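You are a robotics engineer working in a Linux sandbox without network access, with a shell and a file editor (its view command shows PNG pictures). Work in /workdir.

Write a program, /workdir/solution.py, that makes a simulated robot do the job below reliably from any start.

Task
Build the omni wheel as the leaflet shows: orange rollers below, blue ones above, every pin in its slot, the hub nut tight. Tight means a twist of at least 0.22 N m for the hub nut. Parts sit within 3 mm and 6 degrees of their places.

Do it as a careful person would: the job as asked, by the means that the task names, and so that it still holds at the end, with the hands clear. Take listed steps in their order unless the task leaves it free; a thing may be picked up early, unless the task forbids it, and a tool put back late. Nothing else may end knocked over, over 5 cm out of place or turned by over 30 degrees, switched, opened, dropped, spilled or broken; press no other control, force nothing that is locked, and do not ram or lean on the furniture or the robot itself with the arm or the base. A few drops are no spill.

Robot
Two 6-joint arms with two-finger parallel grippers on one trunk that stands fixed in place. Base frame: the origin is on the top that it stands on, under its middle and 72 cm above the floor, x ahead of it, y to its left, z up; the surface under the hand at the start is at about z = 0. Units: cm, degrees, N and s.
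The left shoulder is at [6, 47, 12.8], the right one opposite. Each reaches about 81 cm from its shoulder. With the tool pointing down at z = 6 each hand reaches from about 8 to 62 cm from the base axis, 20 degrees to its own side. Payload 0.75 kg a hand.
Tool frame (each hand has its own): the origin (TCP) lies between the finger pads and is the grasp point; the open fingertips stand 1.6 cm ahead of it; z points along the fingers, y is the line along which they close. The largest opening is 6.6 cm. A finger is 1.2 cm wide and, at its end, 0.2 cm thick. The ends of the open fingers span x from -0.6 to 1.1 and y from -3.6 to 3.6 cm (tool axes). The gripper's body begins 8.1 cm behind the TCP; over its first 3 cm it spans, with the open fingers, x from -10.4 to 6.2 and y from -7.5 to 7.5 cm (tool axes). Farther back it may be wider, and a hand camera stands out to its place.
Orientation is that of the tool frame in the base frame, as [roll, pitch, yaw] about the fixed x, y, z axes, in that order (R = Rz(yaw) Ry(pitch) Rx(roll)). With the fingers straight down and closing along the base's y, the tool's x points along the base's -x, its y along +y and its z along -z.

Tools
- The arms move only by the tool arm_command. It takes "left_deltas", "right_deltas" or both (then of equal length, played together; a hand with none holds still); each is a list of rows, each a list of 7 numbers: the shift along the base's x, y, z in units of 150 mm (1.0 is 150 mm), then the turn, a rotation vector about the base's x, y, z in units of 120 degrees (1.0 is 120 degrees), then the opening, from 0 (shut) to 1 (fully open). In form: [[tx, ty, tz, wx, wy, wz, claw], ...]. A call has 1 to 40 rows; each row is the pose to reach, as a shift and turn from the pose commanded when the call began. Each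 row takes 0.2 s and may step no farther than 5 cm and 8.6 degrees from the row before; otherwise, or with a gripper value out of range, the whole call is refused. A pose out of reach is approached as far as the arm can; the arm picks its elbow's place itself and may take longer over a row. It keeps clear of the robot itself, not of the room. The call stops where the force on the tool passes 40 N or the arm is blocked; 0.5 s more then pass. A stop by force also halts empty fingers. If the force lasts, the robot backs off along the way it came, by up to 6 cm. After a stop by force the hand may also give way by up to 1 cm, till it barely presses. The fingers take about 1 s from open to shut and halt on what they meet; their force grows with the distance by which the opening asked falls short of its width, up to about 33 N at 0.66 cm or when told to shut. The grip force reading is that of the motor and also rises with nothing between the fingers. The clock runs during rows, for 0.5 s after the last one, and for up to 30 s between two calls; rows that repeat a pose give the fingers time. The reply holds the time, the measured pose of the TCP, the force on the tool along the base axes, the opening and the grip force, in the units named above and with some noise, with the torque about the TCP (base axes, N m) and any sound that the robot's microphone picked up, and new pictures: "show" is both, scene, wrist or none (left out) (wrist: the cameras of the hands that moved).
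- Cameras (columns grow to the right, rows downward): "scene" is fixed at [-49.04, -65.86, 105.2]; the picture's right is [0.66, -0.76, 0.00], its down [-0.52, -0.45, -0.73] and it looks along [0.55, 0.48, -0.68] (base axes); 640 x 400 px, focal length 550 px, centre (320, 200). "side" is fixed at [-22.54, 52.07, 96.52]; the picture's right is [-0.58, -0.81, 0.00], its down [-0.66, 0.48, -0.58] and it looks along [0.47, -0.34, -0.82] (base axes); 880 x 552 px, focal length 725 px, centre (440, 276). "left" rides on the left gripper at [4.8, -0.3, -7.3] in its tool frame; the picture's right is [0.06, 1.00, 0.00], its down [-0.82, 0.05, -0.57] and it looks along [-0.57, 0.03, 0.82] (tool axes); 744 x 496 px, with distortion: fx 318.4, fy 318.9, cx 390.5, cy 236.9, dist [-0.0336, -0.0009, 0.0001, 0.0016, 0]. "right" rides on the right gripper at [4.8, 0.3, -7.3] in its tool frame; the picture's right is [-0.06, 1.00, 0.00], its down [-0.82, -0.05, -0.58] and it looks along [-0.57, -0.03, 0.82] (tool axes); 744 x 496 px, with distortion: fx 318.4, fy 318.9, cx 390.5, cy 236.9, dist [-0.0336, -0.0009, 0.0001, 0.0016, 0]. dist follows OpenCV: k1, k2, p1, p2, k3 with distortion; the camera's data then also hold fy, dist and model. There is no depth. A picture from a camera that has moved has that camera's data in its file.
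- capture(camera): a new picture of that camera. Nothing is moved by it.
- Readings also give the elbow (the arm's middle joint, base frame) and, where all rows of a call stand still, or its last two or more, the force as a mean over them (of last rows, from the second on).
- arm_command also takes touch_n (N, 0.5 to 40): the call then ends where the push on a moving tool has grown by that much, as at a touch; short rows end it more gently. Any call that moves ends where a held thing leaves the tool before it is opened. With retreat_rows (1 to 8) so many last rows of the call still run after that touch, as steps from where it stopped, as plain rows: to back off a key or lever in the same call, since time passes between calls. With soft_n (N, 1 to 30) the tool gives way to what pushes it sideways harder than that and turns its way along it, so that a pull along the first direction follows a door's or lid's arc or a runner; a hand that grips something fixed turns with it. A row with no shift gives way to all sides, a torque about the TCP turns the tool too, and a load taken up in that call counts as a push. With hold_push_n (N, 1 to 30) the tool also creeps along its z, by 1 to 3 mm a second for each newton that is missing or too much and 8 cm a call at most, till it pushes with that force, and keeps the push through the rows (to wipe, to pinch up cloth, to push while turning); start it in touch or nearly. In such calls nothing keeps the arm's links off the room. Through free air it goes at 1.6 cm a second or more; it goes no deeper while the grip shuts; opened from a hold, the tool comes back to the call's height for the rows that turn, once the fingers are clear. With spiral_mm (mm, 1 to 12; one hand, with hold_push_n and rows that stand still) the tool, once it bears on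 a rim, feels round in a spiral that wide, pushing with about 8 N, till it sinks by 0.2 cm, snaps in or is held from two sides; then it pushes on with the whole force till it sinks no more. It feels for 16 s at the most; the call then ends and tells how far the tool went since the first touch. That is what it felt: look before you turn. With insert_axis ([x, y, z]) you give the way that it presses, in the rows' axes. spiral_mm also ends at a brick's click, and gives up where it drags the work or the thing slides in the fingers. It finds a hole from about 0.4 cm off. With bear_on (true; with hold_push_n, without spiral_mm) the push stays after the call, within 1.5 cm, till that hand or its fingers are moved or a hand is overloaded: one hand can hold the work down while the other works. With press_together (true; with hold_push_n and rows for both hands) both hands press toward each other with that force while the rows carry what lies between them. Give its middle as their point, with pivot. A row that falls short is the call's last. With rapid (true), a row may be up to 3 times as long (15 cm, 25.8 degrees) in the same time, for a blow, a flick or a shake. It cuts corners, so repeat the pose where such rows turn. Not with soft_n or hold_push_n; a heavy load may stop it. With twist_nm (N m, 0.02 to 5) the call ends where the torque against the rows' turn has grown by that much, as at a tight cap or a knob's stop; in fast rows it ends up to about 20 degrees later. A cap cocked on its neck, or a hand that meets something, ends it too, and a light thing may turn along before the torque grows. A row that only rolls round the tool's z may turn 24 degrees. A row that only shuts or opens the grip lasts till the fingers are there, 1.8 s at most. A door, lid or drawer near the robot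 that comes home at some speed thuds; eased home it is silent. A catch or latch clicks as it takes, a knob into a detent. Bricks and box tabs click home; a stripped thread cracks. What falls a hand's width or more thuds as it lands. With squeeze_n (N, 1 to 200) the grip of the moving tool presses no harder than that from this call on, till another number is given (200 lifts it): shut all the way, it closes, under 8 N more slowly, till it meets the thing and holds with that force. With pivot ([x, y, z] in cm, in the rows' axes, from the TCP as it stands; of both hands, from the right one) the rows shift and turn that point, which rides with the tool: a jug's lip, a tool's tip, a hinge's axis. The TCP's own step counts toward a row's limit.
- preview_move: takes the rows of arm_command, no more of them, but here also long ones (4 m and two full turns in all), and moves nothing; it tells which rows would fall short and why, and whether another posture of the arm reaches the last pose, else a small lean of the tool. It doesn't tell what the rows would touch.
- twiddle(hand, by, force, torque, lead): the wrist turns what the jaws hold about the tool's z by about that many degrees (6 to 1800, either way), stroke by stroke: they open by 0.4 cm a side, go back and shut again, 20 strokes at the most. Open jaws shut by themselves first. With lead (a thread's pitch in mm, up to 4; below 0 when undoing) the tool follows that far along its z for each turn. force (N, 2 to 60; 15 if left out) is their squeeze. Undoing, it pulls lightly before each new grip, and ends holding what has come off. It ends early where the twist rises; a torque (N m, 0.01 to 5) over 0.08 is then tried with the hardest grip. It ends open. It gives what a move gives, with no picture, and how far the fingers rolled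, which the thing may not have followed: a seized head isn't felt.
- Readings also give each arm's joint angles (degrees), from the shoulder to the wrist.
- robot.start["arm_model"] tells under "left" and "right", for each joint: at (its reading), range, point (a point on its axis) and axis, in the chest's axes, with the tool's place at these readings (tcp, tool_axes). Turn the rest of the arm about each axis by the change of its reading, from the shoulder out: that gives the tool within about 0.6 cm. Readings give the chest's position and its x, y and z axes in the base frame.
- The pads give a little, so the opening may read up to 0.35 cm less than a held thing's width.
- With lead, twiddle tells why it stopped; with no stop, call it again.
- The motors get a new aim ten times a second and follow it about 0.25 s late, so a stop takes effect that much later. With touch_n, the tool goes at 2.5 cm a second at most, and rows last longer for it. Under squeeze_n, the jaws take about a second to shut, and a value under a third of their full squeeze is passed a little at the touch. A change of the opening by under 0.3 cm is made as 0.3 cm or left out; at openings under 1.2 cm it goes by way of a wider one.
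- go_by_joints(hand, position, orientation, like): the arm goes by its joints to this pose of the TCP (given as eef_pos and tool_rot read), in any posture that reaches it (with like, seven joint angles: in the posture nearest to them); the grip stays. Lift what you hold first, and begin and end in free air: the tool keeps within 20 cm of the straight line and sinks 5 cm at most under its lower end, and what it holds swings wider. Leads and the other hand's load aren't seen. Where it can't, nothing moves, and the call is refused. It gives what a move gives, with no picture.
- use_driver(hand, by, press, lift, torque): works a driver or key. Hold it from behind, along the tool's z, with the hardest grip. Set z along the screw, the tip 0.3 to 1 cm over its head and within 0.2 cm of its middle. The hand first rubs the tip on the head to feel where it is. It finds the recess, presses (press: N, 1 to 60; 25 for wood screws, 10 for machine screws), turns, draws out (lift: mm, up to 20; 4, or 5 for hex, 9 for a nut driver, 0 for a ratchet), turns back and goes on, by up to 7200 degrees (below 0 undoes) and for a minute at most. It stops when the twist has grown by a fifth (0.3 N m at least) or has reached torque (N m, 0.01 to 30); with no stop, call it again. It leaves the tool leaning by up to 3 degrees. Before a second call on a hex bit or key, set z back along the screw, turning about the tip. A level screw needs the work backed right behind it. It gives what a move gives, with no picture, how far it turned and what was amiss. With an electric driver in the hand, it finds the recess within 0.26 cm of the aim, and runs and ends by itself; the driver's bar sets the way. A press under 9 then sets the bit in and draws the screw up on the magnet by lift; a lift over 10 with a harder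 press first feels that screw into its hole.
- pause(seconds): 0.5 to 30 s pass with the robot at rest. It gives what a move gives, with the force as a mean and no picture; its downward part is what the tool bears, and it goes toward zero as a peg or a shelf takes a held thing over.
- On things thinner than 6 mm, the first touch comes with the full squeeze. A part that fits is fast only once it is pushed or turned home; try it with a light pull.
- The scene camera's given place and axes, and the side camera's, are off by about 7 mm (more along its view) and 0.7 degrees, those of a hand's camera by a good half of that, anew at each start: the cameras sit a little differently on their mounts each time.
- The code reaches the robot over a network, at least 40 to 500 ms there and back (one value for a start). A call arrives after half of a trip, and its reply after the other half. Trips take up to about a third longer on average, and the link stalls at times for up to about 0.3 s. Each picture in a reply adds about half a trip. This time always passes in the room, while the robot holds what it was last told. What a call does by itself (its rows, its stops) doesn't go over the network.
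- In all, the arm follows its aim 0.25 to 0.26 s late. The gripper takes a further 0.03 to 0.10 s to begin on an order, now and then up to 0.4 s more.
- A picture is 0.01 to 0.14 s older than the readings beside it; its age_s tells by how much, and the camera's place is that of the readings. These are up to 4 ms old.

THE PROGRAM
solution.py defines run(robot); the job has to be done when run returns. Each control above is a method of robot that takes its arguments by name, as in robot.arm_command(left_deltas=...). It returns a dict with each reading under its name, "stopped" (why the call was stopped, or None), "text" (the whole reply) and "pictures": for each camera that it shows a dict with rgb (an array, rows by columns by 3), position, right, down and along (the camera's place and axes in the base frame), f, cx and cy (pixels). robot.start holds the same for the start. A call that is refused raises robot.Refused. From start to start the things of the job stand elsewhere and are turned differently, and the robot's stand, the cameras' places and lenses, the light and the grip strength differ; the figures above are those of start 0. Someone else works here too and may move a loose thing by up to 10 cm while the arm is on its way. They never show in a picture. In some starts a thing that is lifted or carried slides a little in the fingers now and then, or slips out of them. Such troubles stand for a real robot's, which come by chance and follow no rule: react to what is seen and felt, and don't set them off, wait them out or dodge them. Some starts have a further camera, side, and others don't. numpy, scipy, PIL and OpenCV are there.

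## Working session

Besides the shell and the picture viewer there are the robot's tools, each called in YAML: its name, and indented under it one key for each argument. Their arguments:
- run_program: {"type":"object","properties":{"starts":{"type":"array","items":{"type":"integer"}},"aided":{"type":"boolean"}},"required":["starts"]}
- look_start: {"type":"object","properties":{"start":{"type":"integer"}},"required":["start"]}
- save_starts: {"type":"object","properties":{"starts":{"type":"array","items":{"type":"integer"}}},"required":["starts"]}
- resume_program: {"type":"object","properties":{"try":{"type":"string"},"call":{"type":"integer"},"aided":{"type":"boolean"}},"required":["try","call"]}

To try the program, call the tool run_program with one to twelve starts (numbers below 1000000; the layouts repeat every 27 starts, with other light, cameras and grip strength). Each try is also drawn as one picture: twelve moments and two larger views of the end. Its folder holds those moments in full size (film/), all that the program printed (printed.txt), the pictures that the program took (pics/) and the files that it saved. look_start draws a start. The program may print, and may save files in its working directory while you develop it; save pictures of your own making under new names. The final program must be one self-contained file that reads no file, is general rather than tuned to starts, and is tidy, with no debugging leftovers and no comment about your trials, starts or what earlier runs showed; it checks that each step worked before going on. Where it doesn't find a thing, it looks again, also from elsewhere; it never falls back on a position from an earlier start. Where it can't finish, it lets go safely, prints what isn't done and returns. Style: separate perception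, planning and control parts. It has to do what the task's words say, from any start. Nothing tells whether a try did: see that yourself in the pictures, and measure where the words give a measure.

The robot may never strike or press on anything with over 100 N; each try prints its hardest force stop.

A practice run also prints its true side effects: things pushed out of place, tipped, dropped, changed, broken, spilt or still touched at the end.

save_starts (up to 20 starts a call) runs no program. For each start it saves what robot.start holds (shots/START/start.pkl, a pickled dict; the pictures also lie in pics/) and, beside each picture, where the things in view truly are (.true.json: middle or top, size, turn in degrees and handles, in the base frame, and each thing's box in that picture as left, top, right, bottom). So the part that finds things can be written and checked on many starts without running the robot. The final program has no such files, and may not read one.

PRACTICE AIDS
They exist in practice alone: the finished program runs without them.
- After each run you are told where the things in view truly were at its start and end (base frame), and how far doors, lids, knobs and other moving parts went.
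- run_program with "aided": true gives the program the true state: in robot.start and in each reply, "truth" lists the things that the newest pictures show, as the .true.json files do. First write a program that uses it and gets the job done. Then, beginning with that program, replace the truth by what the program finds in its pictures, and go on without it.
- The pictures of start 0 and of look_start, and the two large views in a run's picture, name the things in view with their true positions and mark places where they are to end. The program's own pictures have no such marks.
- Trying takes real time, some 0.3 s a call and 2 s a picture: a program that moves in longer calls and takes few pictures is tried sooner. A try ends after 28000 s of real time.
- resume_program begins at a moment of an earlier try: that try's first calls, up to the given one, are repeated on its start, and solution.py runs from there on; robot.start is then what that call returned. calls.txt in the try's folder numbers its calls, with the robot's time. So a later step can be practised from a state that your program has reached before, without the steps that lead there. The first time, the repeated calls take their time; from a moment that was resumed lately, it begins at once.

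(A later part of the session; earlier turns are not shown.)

run_program:
  starts: [0]
  aided: true

```text
start 0: the program ran to its end; ended at 40 s after 44 calls; force stops 0; side effects: none; picture: runs/003_start0/film.png
truly, at the start (base frame, cm): wheel hub middle [30.4, 8.0, 4.0], turned -170.0 degrees; middle plate middle [40.2, 53.3, 2.2], turned -69.0 degrees; cover plate middle [22.5, -36.1, 1.1], turned -20.0 degrees; roller middle [47.4, 4.0, 1.1], turned 135.0 degrees; roller middle [19.7, 20.3, 1.1], turned -154.0 degrees; roller middle [14.3, 8.4, 1.1], turned 82.0 degrees; roller middle [47.5, 14.0, 1.1], turned 16.0 degrees; roller middle [45.9, 26.7, 1.1], turned 135.0 degrees; roller middle [5.4, 31.8, 1.1], turned -58.0 degrees; roller middle [44.6, -2.6, 1.1], turned 38.0 degrees; roller middle [26.5, 18.9, 1.3], turned -10.0 degrees; roller middle [37.7, -5.9, 1.7], turned -95.0 degrees; roller middle [18.1, -9.5, 1.1], turned 6.0 degrees; roller middle [14.5, 0.9, 1.1], turned -55.0 degrees; roller middle [35.9, -23.5, 1.1], turned 162.0 degrees; hub nut middle [12.4, -16.0, 0.8], turned 50.0 degrees
truly, at the end (base frame, cm): wheel hub middle [30.4, 8.0, 4.0], turned -170.0 degrees; middle plate middle [40.2, 53.3, 2.2], turned -69.0 degrees; cover plate middle [22.5, -36.1, 1.1], turned -20.0 degrees; roller middle [47.4, 4.0, 1.1], turned 135.0 degrees; roller middle [19.7, 20.3, 1.1], turned -154.0 degrees; roller middle [14.3, 8.4, 1.1], turned 82.0 degrees; roller middle [47.5, 14.0, 1.1], turned 16.0 degrees; roller middle [45.9, 26.7, 1.1], turned 135.0 degrees; roller middle [5.4, 31.8, 1.1], turned -58.0 degrees; roller middle [44.6, -2.6, 1.1], turned 38.0 degrees; roller middle [26.5, 18.9, 1.3],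 turned -10.0 degrees; roller middle [37.7, -5.9, 1.7], turned -95.0 degrees; roller middle [18.1, -9.5, 1.1], turned 6.0 degrees; roller middle [14.5, 0.9, 1.1], turned -55.0 degrees; roller middle [35.9, -23.5, 1.1], turned 162.0 degrees; hub nut middle [12.4, -16.0, 0.8], turned 50.0 degrees
9.6, 0.0, 90.0, 0.3, 72.0, 63.3] op 6.59 None
left t 13.5 cmd [25.4  8.   6. ] err [-0.09  0.01  0.85] [-0.6 -0.4 -0.1] F [0.8, -0.3, 3.7] J [63.7, 20.0, 0.0, 93.9, -0.1, 65.4, 63.6] op 6.59 None
left t 14.9 cmd [24.4  8.   5. ] err [-0.18  0.34 -0.89] [1.6 0.5 0.2] F [3.9, -11.8, -3.4] J [73.6, 19.5, 0.0, 103.3, -23.4, 55.4, 86.5] op 6.59 None
left t 16.4 cmd [25.4  8.  15. ] err [-0.15  0.14 -1.06] [ 1.3 -0.2  0. ] F [-0.8, 1.5, -4.9] J [64.0, 16.7, 0.0, 84.6, -0.8, 79.7, 64.1] op 6.59 None
left t 19.4 cmd [37.2 53.3 15. ] err [-0.33 -0.14  0.4 ] [-0.8 -0.4 -0.1] F [-7.6, -1.6, -3.2] J [-11.8, -6.6, 0.0, 111.9, 0.9, 74.6, -12.2] op 6.59 None
left t 20.7 cmd [37.2 53.3  8. ] err [-0.04  0.03  1.04] [-0.8 -0.7 -0. ] F [0.7, -0.2, 3.6] J [-12.1, -1.7, 0.0, 119.4, 1.1, 61.8, -12.6] op 6.59 None
left t 22.3 cmd [42.2 53.3  8. ] err [-0.36 -0.03  0.42] [-0.9 -0.8  0.2] F [-10.0, -1.8, -0.8] J [-8.2, 25.6, 0.0, 86.8, -3.2, 96.7, -7.8] op 6.59 None
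left t 24.5 cmd [34.2 53.3  6. ] err [-0.19 -0.12  0.1 ] [-1.2  1.1 -0.8] F [9.2, 2.6, -1.1] J [-18.5, -15.5, 0.0, 144.6, 17.8, 29.7, -33.1] op 6.59 None
left t 26.2 cmd [37.2 53.3 15. ] err [-0.41 -0.1   0.34] [-0.9 -0.9  0.1] F [-8.0, -1.0, -2.4] J [-12.1, -7.0, 0.0, 112.4, 1.1, 73.9, -12.3] op 6.59 None
right t 27.4 cmd [ 22.5 -36.1  12. ] err [ 0.04 -0.29  0.6 ] [ 0.3  0.4 -0.1] F [6.9, 3.6, 1.7] J [32.3, -27.9, 0.0, 136.4, 0.5, 71.7, 32.1] op 6.59 None
right t 28.7 cmd [ 20.5 -36.1   6. ] err [ 0.01 -0.26  1.01] [ 1.  -0.6 -0.1] F [0.8, -0.8, 4.6] J [35.8, -26.8, 0.0, 147.4, 0.5, 58.3, 35.6] op 6.59 None
right t 30.3 cmd [ 24.5 -36.1   6. ] err [-0.41 -0.32  0.54] [ 0.4 -0.9 -0.2] F [-7.3, -3.0, -0.3] J [20.5, 0.6, 0.0, 128.0, 10.5, 79.0, 16.1] op 6.59 None
right t 32.1 cmd [ 35.9 -23.5  10. ] err [-0.59 -0.55  0.29] [ 0.6  0.5 -0. ] F [-6.8, -5.4, -0.9] J [37.6, 7.0, 0.0, 105.7, 0.9, 67.4, 37.2] op 6.59 None
right t 33.6 cmd [ 35.9 -23.5   5. ] err [-0.01 -0.17  0.79] [ 0.4 -0.8  0. ] F [1.2, 0.8, 3.4] J [38.1, 11.5, 0.0, 109.1, -0.2, 58.6, 56.1] op 6.59 None
right t 36.8 cmd [ 35.9 -23.5   5. ] err [-0.44 -0.35  0.29] [ 0.5  1.2 -0.4] F [-4.0, -2.5, 1.7] J [37.6, 12.0, 0.0, 109.3, 1.3, 59.3, -34.7] op 6.59 None
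right t 38.7 cmd [ 20. -20.  10.] err [ 0.11 -0.17 -0.17] [-0.3  1.4 -0.1] F [5.2, 8.6, -1.0] J [61.6, -4.2, 0.0, 120.6, 1.2, 64.5, -10.9] op 6.59 None
right t 39.9 cmd [ 12.4 -16.    5. ] err [ 0.06 -0.29  0.84] [ 0.5  0.8 -0.6] F [0.3, 1.2, 4.2] J [77.5, 1.0, 0.0, 123.3, 1.1, 55.4, -12.5] op 6.59 None
```

```bash
cd /workdir; ls -R runs/003_start0 | head -80; cat runs/003_start0/printed.txt | cut -c1-1500 | head -14; head -5 runs/003_start0/calls.txt
```

```text
runs/003_start0:
calls.txt
film
film.png
log.pkl
pics
printed.txt
solution.py

runs/003_start0/film:
00_0s.png
01_6s.png
02_6s.png
03_12s.png
04_19s.png
05_19s.png
06_25s.png
07_25s.png
08_30s.png
09_37s.png
10_37s.png
11_40s.png

runs/003_start0/pics:
000_left.json
000_left.png
000_right.json
000_right.png
000_scene.json
000_scene.png
000_side.json
000_side.png
003_left.json
003_left.png
005_left.json
005_left.png
008_left.json
008_left.png
010_left.json
010_left.png
012_left.json
012_left.png
014_left.json
014_left.png
017_left.json
017_left.png
019_left.json
019_left.png
021_left.json
021_left.png
025_left.json
025_left.png
027_left.json
027_left.png
029_left.json
029_left.png
032_left.json
032_left.png
035_right.json
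035_right.png
037_right.json
037_right.png
040_right.json
040_right.png
042_right.json
042_right.png
044_right.json
044_right.png
047_right.json
047_right.png
050_right.json
050_right.png
[{'name': 'wheel hub', 'centre': [30.4, 8.0, 4.0], 'size': [11.8, 12.4, 7.6], 'yaw': -170.0, 'tilt': 0, 'foot_top_z': [0.2, 7.8]}, {'name': 'middle plate', 'centre': [40.2, 53.3, 2.2], 'size': [12.4, 12.4, 4.3], 'yaw': -69.0, 'tilt': 0, 'foot_top_z': [0.0, 4.3]}, {'name': 'cover plate', 'centre': [22.5, -36.1, 1.1], 'size': [12.4, 11.8, 2.1], 'yaw': -20.0, 'tilt': 0, 'foot_top_z': [0.0, 2.1]}, {'name': 'roller', 'centre': [47.4, 4.0, 1.1], 'size': [4.8, 2.3, 2.3], 'yaw': 135.0, 'tilt': 0, 'foot_top_z': [0.0, 2.3]}, {'name': 'roller', 'centre': [19.7, 20.3, 1.1], 'size': [4.8, 2.3, 2.3], 'yaw': -154.0, 'tilt': 0, 'foot_top_z': [0.0, 2.3]}, {'name': 'roller', 'centre': [14.3, 8.4, 1.1], 'size': [4.8, 2.3, 2.3], 'yaw': 82.0, 'tilt': 0, 'foot_top_z': [0.0, 2.3]}, {'name': 'roller', 'centre': [47.5, 14.0, 1.1], 'size': [4.8, 2.3, 2.3], 'yaw': 16.0, 'tilt': 0, 'foot_top_z': [0.0, 2.3]}, {'name': 'roller', 'centre': [45.9, 26.7, 1.1], 'size': [4.8, 2.3, 2.3], 'yaw': 135.0, 'tilt': 0, 'foot_top_z': [0.0, 2.3]}, {'name': 'roller', 'centre': [5.4, 31.8, 1.1], 'size': [4.8, 2.3, 2.3], 'yaw': -58.0, 'tilt': 0, 'foot_top_z': [0.0, 2.3]}, {'name': 'roller', 'centre': [44.6, -2.6, 1.1], 'size': [4.8, 2.3, 2.3], 'yaw': 38.0, 'tilt': 0, 'foot_top_z': [0.0, 2.3]}, {'name': 'roller', 'centre': [26.5, 18.9, 1.3], 'size': [4.8, 2.3, 2.3], 'yaw': -10.0, 'tilt': 0, 'foot_top_z': [0.2, 2.5]}, {'name': 'roller', 'centre': [37.7, -5.9, 1.7], 'size': [4.8, 2.3, 2.3], 'yaw': -95.0, 'tilt': 0, 'foot_top_
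right t 1.8 cmd [ 25. -36.  22.] err [0.22 0.16 0.44] [ 0.2  0.5 -0. ] F [6.8, 3.5, 5.4] J [29.8, -25.7, 0.0, 115.7, 0.4, 90.4, 29.7] op 6.59 None
left t 3.1 cmd [36.  8. 26.] err [-0.16  0.29  0.13] [ 0.1  0.2 -0.2] F [-7.3, 10.7, -6.2] J [59.2, 19.5, 0.0, 59.2, -16.9, 90.8, 57.1] op 6.59 None
{'stopped': None, 'text': 'taken', 'taken': '', 'truth': [{'name': 'wheel hub', 'centre': [30.4, 8.0, 4.0], 'size': [11.8, 12.4, 7.6], 'yaw': -170.0, 'tilt': 0, 'foot_top_z': [0.2, 7.8]}, {'name': 'middle plate', 'centre': [40.2, 53.3, 2.2], 'size': [12.4, 12.4, 4.3], 'yaw': -69.0, 'tilt': 0, 'foot_top_z': [0.0, 4.3]}, {'name': 'cover plate', 'centre': [22.5, -36.1, 1.1], 'size': [12.4, 11.8, 2.1], 'yaw': -20.0, 'tilt': 0, 'foot_top_z': [0.0, 2.1]}, {'name': 'roller', 'centre': [47.4, 4.0, 1.1], 'size': [4.8, 2.3, 2.3], 'yaw': 135.0, 'tilt': 0, 'foot_top_z': [0.0, 2.3]}, {'name': 'roller', 'centre': [19.7, 20.3, 1.1], 'size': [4.8, 2.3, 2.3], 'yaw': -154.0, 'tilt': 0, 'foot_top_z': [0.0, 2.3]}, {'name': 'roller', 'centre': [14.3, 8.4, 1.1], 'size': [4.8, 2.3, 2.3], 'yaw': 82.0, 'tilt': 0, 'foot_top_z': [0.0, 2.3]}, {'name': 'roller', 'centre': [47.5, 14.0, 1.1], 'size': [4.8, 2.3, 2.3], 'yaw': 16.0, 'tilt': 0, 'foot_top_z': [0.0, 2.3]}, {'name': 'roller', 'centre': [45.9, 26.7, 1.1], 'size': [4.8, 2.3, 2.3], 'yaw': 135.0, 'tilt': 0, 'foot_top_z': [0.0, 2.3]}, {'name': 'roller', 'centre': [5.4, 31.8, 1.1], 'size': [4.8, 2.3, 2.3], 'yaw': -58.0, 'tilt': 0, 'foot_top_z': [0.0, 2.3]}, {'name': 'roller', 'centre': [44.6, -2.6, 1.1], 'size': [4.8, 2.3, 2.3], 'yaw': 38.0, 'tilt': 0, 'foot_top_z': [0.0, 2.3]}, {'name': 'roller', 'centre': [26.5, 18.9, 1.3], 'size': [4.8, 2.3, 2.3], 'yaw': -10.0, 'tilt': 0, 'foot_top_z': [0.2, 2.5]}, {'name': 'roller', 'centre': [37.7, -5.9, 1.7], 'si
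left t 4.5 cmd [42. 10. 18.] err [-0.3  0.   0.7] [-0.2 -0.2 -0.6] F [0.4, -1.8, 4.0] J [53.6, 20.1, 0.0, 74.1, -20.9, 71.2, 57.2] op 6.59 None
left t 6.2 cmd [42. -2. 18.] err [-0.07  0.27 -0.1 ] [-0.  -0.1 -0.4] F [-5.4, 10.0, -2.2] J [60.6, 53.3, 0.0, 17.2, -21.6, 96.0, 55.3] op 6.59 None
left t 7.9 cmd [30.4  8.  20. ] err [ 0.25 -0.43 -1.26] [ 1.3 -0.1  0.1] F [7.6, -12.4, 1.9] J [58.3, 22.3, 0.0, 67.0, -0.7, 91.8, 58.3] op 6.59 None
left t 9.2 cmd [30.4  8.  13. ] err [-0.09  0.04 -0.27] [ 0.9 -0.1  0. ] F [4.3, -8.1, 2.0] J [58.3, 21.9, 0.0, 79.0, -0.5, 79.8, 58.3] op 6.59 None
left t 10.8 cmd [33.4  8.  13. ] err [-0.17  0.09  0.21] [ 0.2 -1.   0.5] F [-12.2, 12.4, -2.9] J [46.5, 39.4, 0.0, 53.5, 21.6, 106.7, 49.6] op 6.59 None
left t 12.4 cmd [25.4  8.  10. ] err [-0.13  0.17 -0.98] [ 1.4  0.9 -0.1] F [5.8, -11.4, -0.8] J [63.5, 19.6, 0.0, 90.0, 0.3, 72.0, 63.3] op 6.59 None
left t 13.5 cmd [25.4  8.   6. ] err [-0.09  0.01  0.85] [-0.6 -0.4 -0.1] F [0.8, -0.3, 3.7] J [63.7, 20.0, 0.0, 93.9, -0.1, 65.4, 63.6] op 6.59 None
left t 14.9 cmd [24.4  8.   5. ] err [-0.18  0.34 -0.89] [1.6 0.5 0.2] F [3.9, -11.8, -3.4] J [73.6, 19.5, 0.0, 103.3, -23.4, 55.4, 86.5] op 6.59 None
left t 16.4 cmd [25.4  8.  15. ] err [-0.15  0.14 -1.06] [ 1.3 -0.2  0. ] F [-0.8, 1.5, -4.9] J [64.0, 16.7, 0.0, 84.6, -0.8, 79.7, 64.1] op 6.59 None
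left t 19.4 cmd [37.2 53.3 15. ] err [-0.33 -0.14  0.4 ] [-0.8 -0.4 -0.1] F [-7.6, -1.6, -3.2] J [-11.8, -6.6, 0.0, 111.9, 0.9, 74.6, -12.2] op 6.59 None
1 1.8 s arm_command
2 3.1 s arm_command
3 3.2 s capture
4 4.5 s arm_command
5 4.6 s capture
```

```bash
cd /workdir; cat > dev/mont.py <<'EOF'
import cv2,numpy as np,sys
def montage(ims,cols,out,scale=1.0,labels=None):
    o=[]
    for i,im in enumerate(ims):
        im=cv2.resize(im,None,fx=scale,fy=scale,interpolation=cv2.INTER_AREA if scale<1 else cv2.INTER_CUBIC) if scale!=1 else im.copy()
        if labels: cv2.putText(im,str(labels[i]),(4,16),0,0.55,(0,255,255),1,cv2.LINE_AA)
        o.append(im)
    h=max(i.shape[0] for i in o); w=max(i.shape[1] for i in o)
    o=[cv2.copyMakeBorder(i,0,h-i.shape[0],0,w-i.shape[1],0) for i in o]
    while len(o)%cols: o.append(np.zeros_like(o[0]))
    cv2.imwrite(out,np.vstack([np.hstack(o[i:i+cols]) for i in range(0,len(o),cols)]))
EOF
python3 -c "
import sys; sys.path.insert(0,'dev')
from mont import *
import pickle
L=pickle.load(open('runs/003_start0/log.pkl','rb'))
ims=[np.ascontiguousarray(l['pic']['rgb'][::-1,::-1,::-1]) for l in L]
montage(ims[0:3],2,'tmp/a.png',1.2)
montage(ims[3:9],2,'tmp/b.png',1.2)
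montage(ims[9:13],2,'tmp/c.png',1.2)
montage(ims[13:20],2,'tmp/d.png',1.0)
"
```

```text
(no output)
```

View /workdir/tmp/a.png

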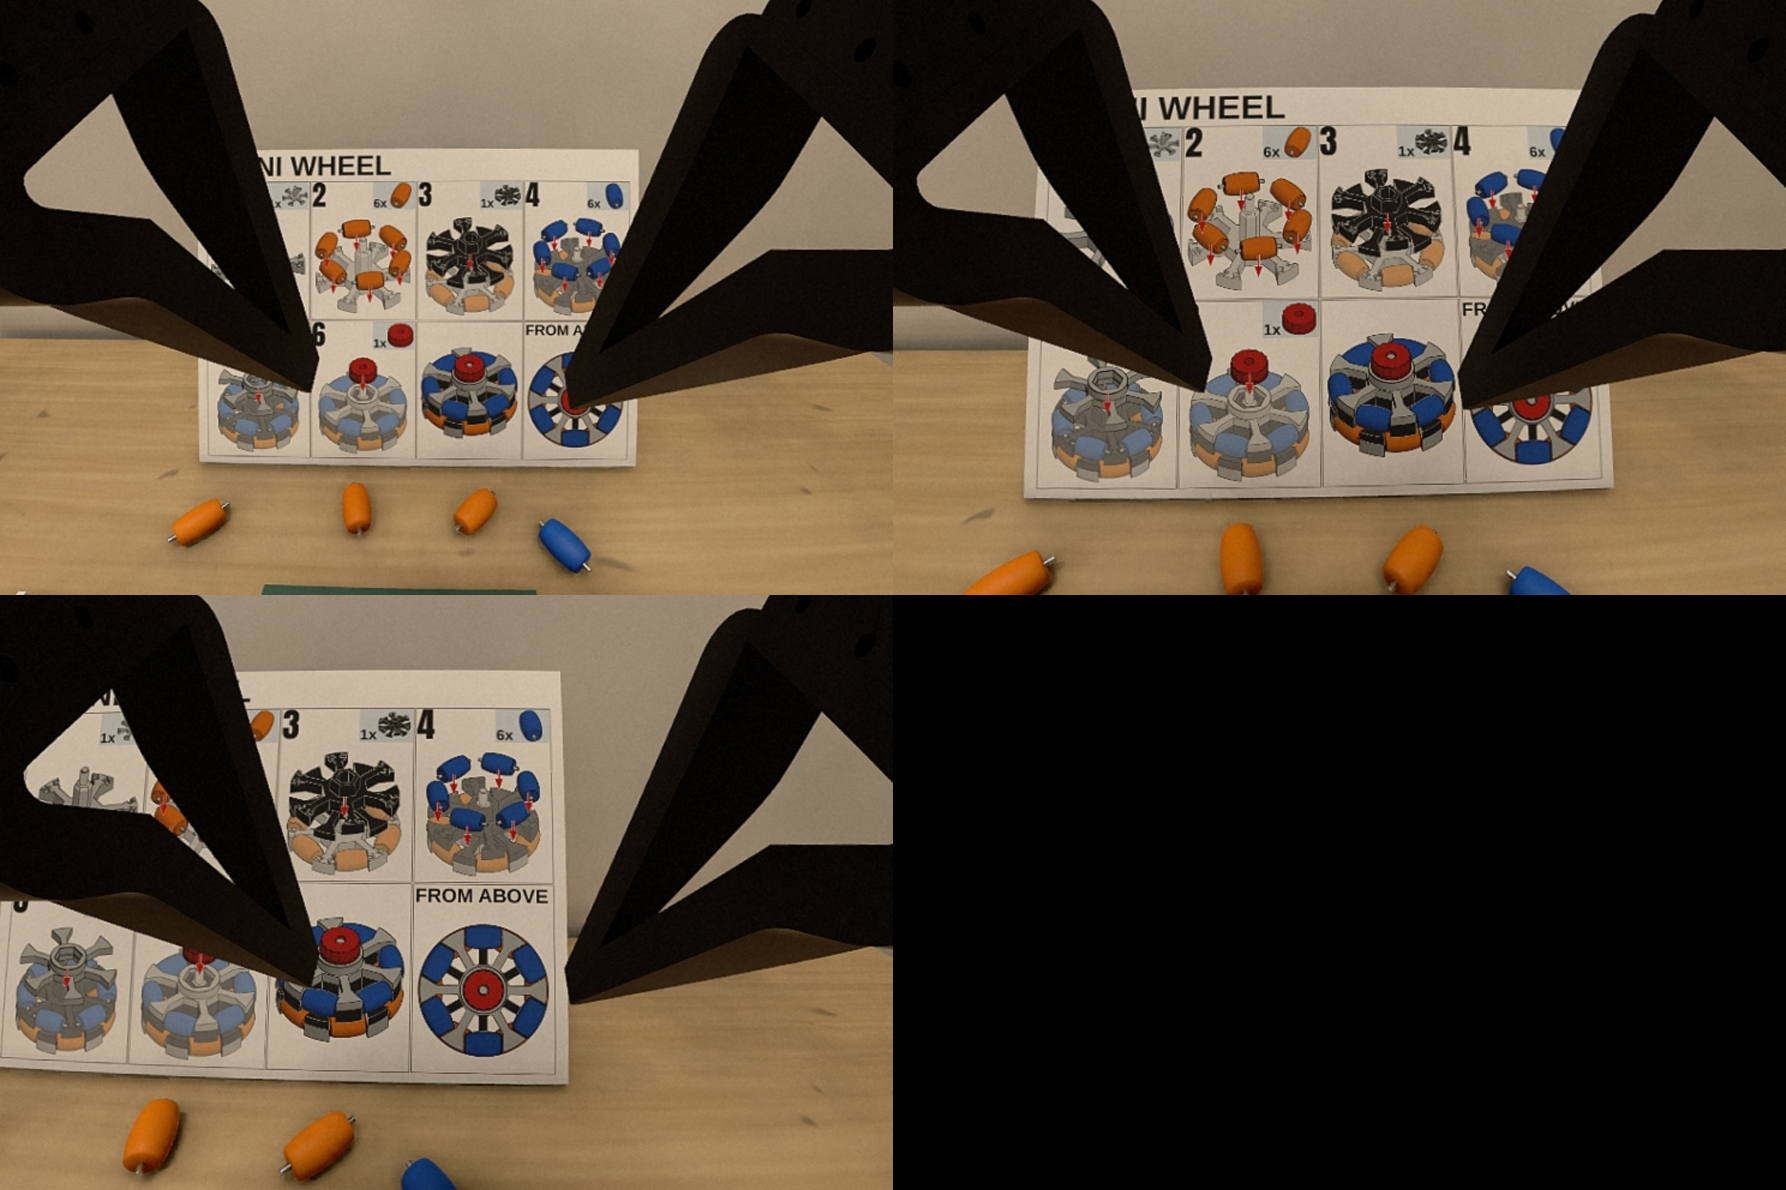

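View /workdir/tmp/b.png

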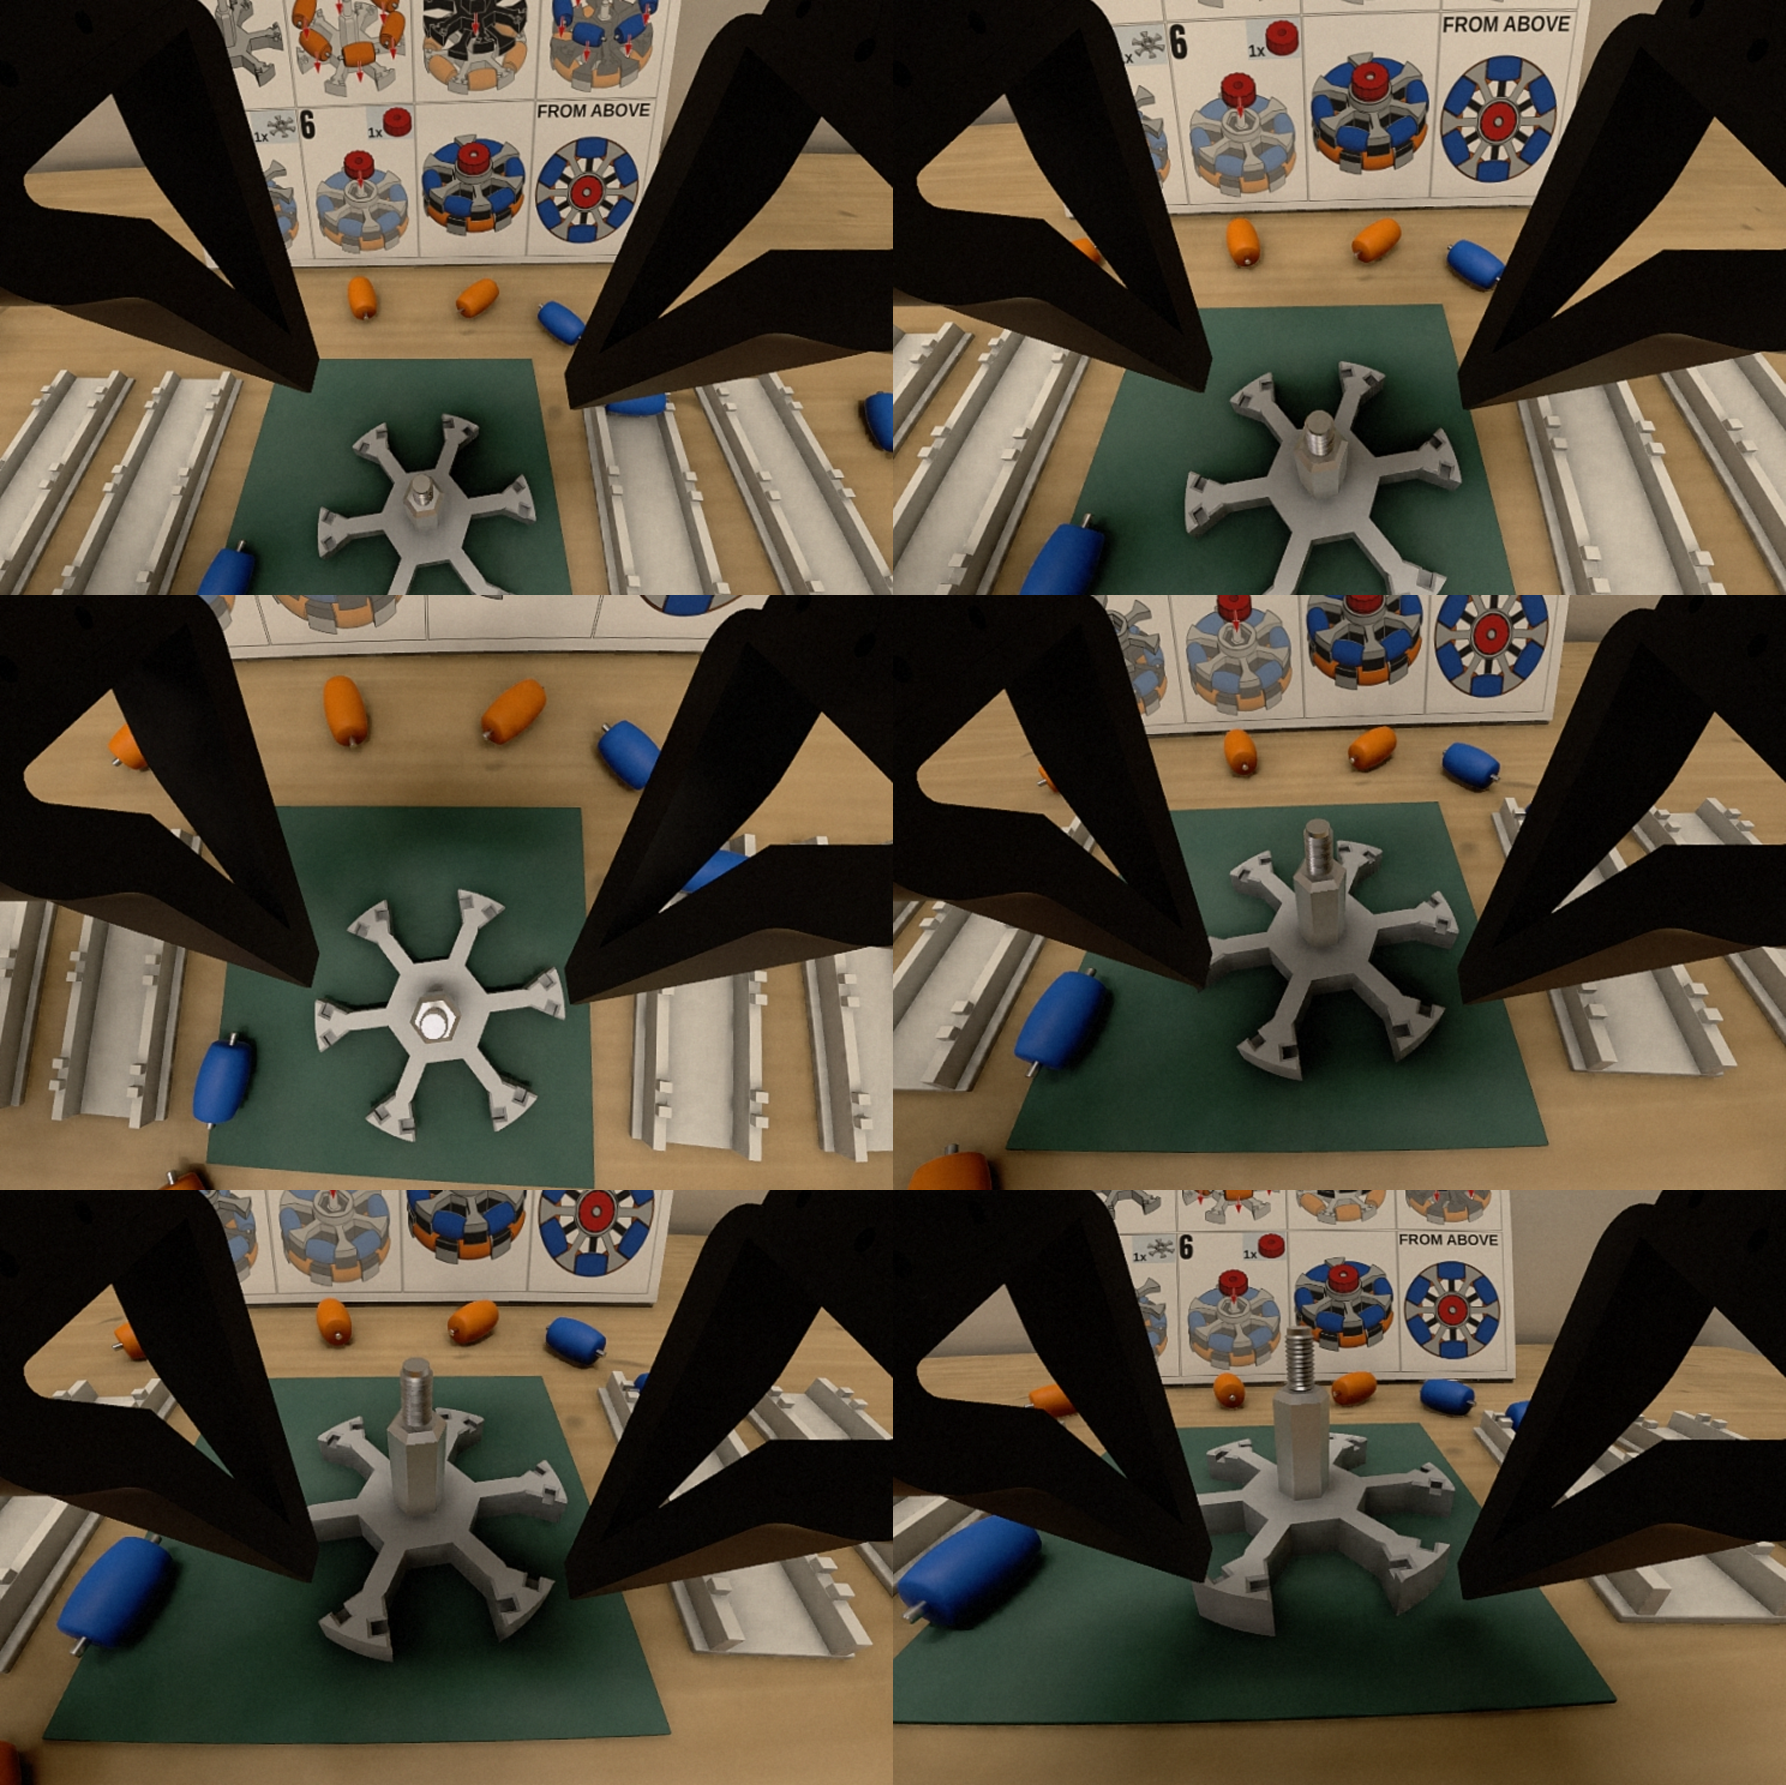

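View /workdir/tmp/c.png

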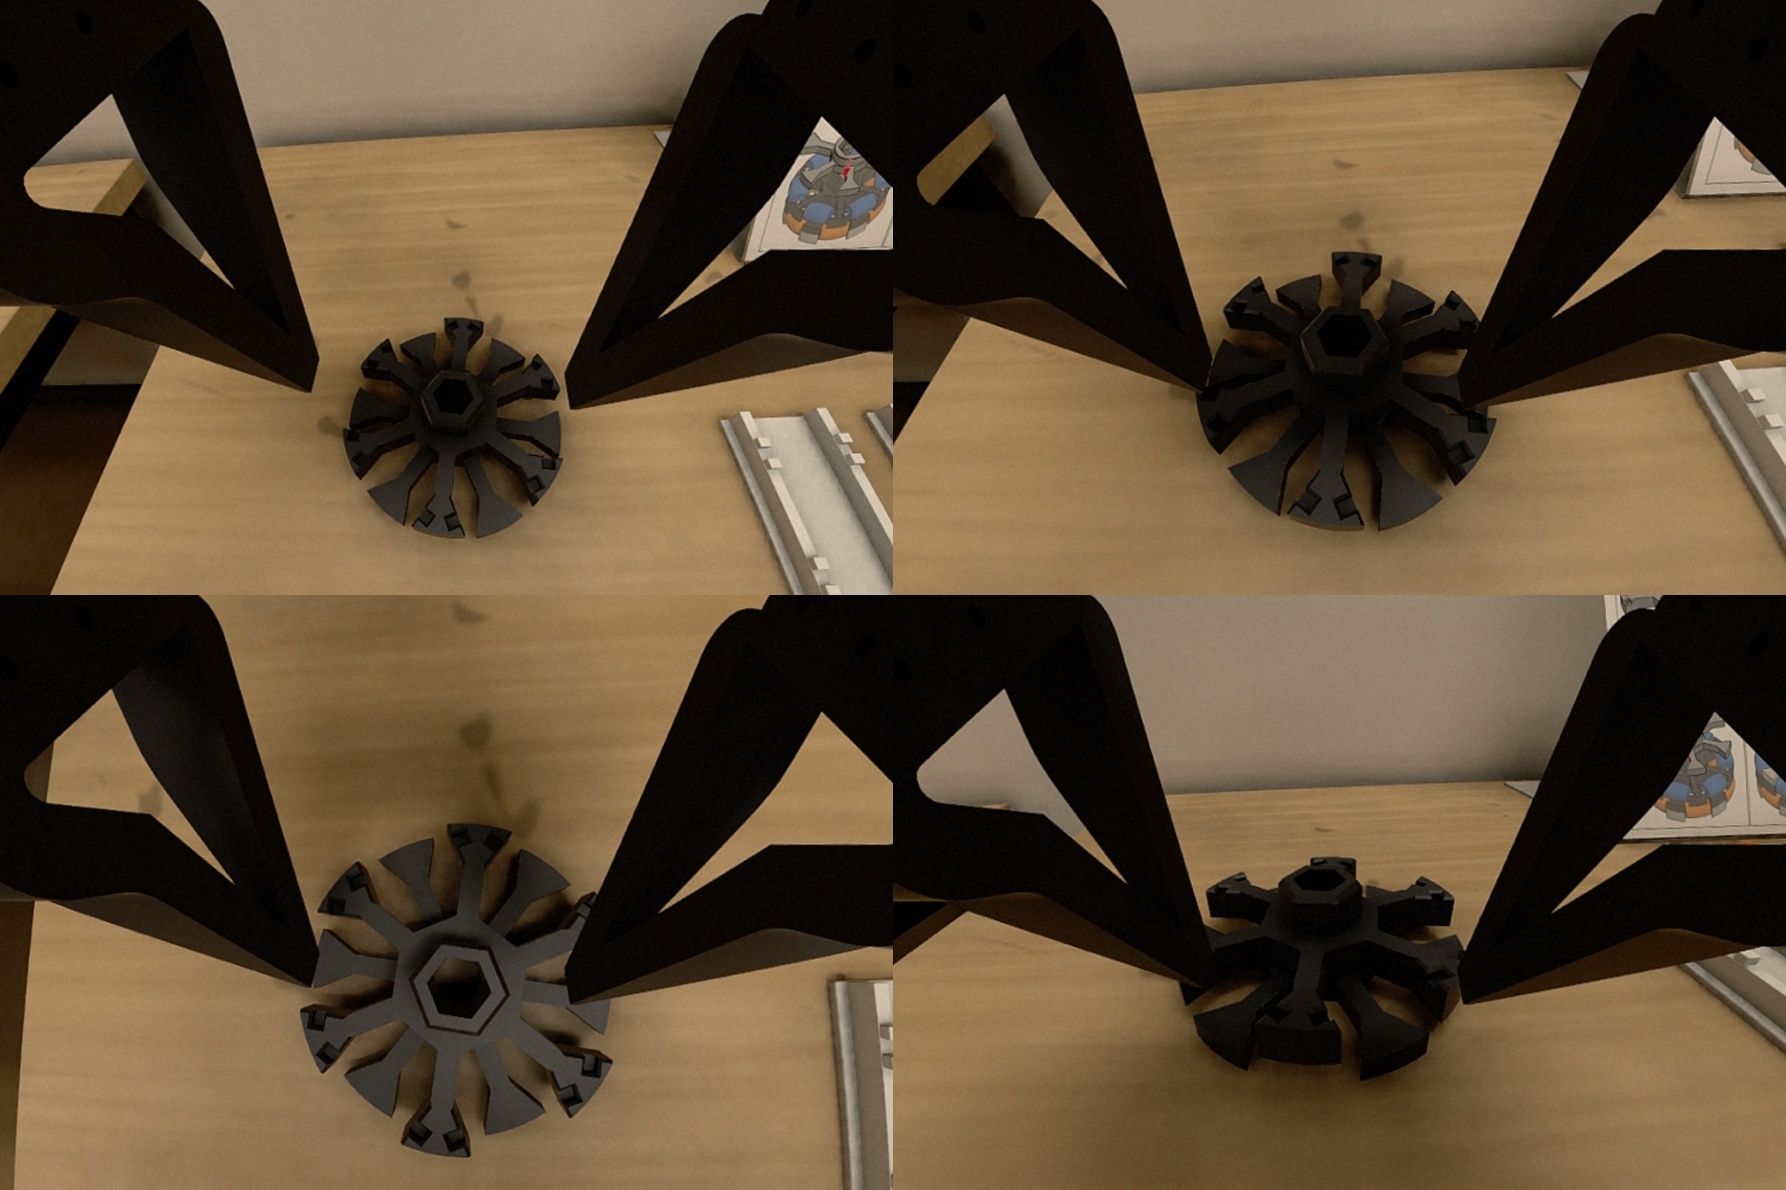

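View /workdir/tmp/d.png

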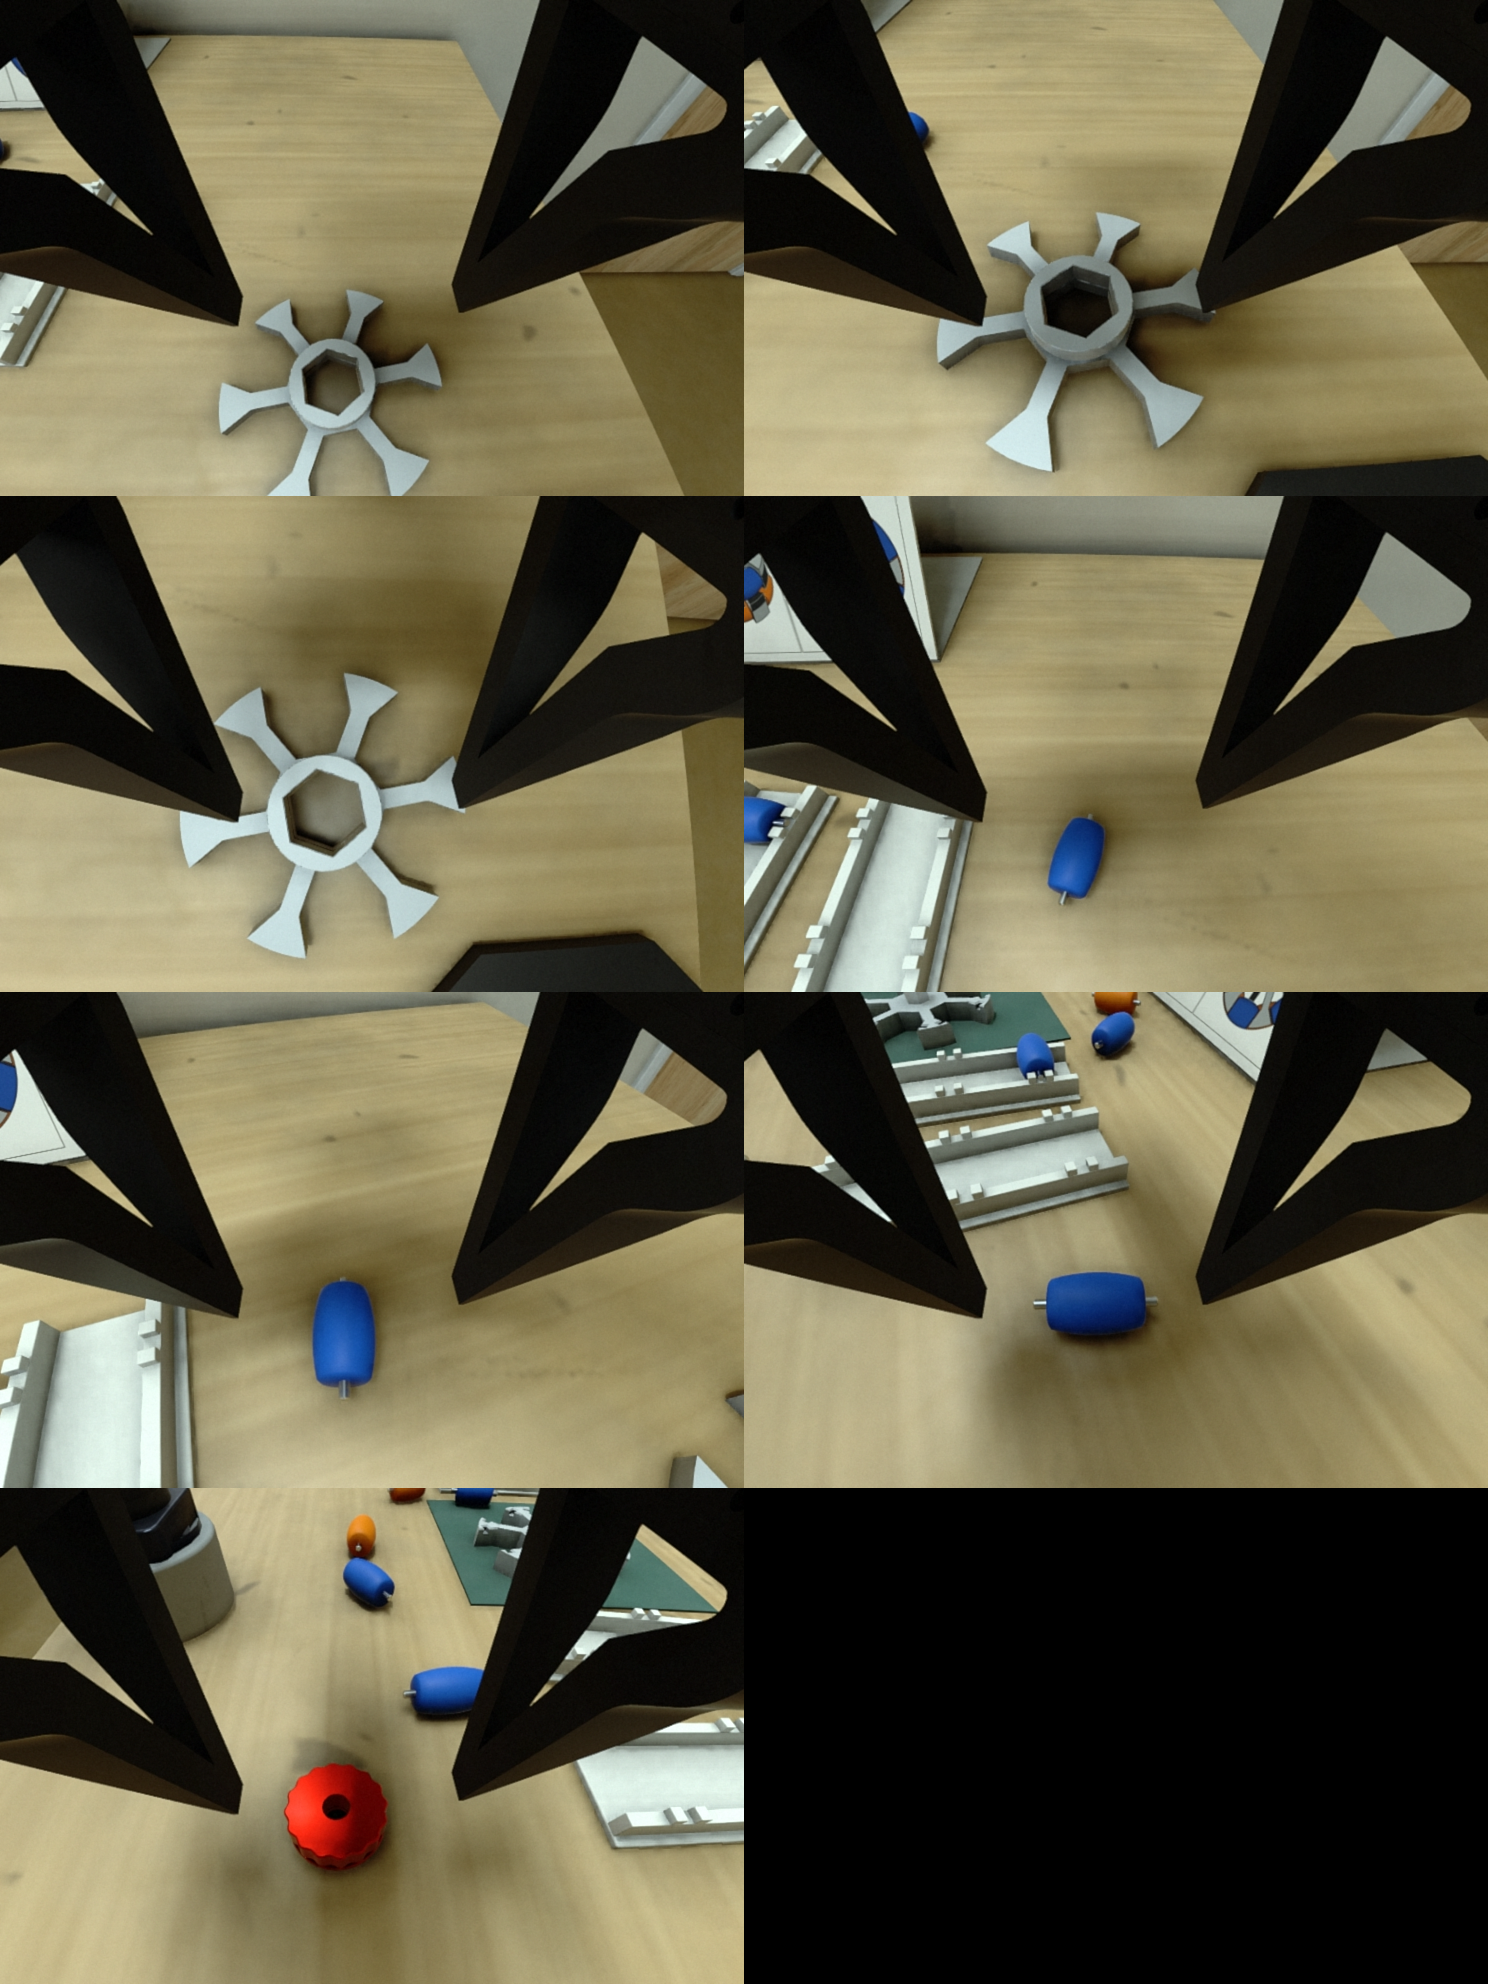

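```bash
cd /workdir; python3 -c "
import sys; sys.path.insert(0,'dev')
from mont import *
import pickle
L=pickle.load(open('runs/003_start0/log.pkl','rb'))
ims=[np.ascontiguousarray(l['pic']['rgb'][::-1,::-1,::-1]) for l in L]
def g(im,gam): return (255*(im/255.)**gam).astype(np.uint8)
montage([g(ims[5][230:470,245:485],0.8),g(ims[7][150:400,240:490],0.6)],2,'tmp/a.png',4)
montage([g(ims[11][180:480,230:530],0.5),g(ims[12][190:420,230:500],0.45)],2,'tmp/b.png',3.3)
"
```

```text
(no output)
```

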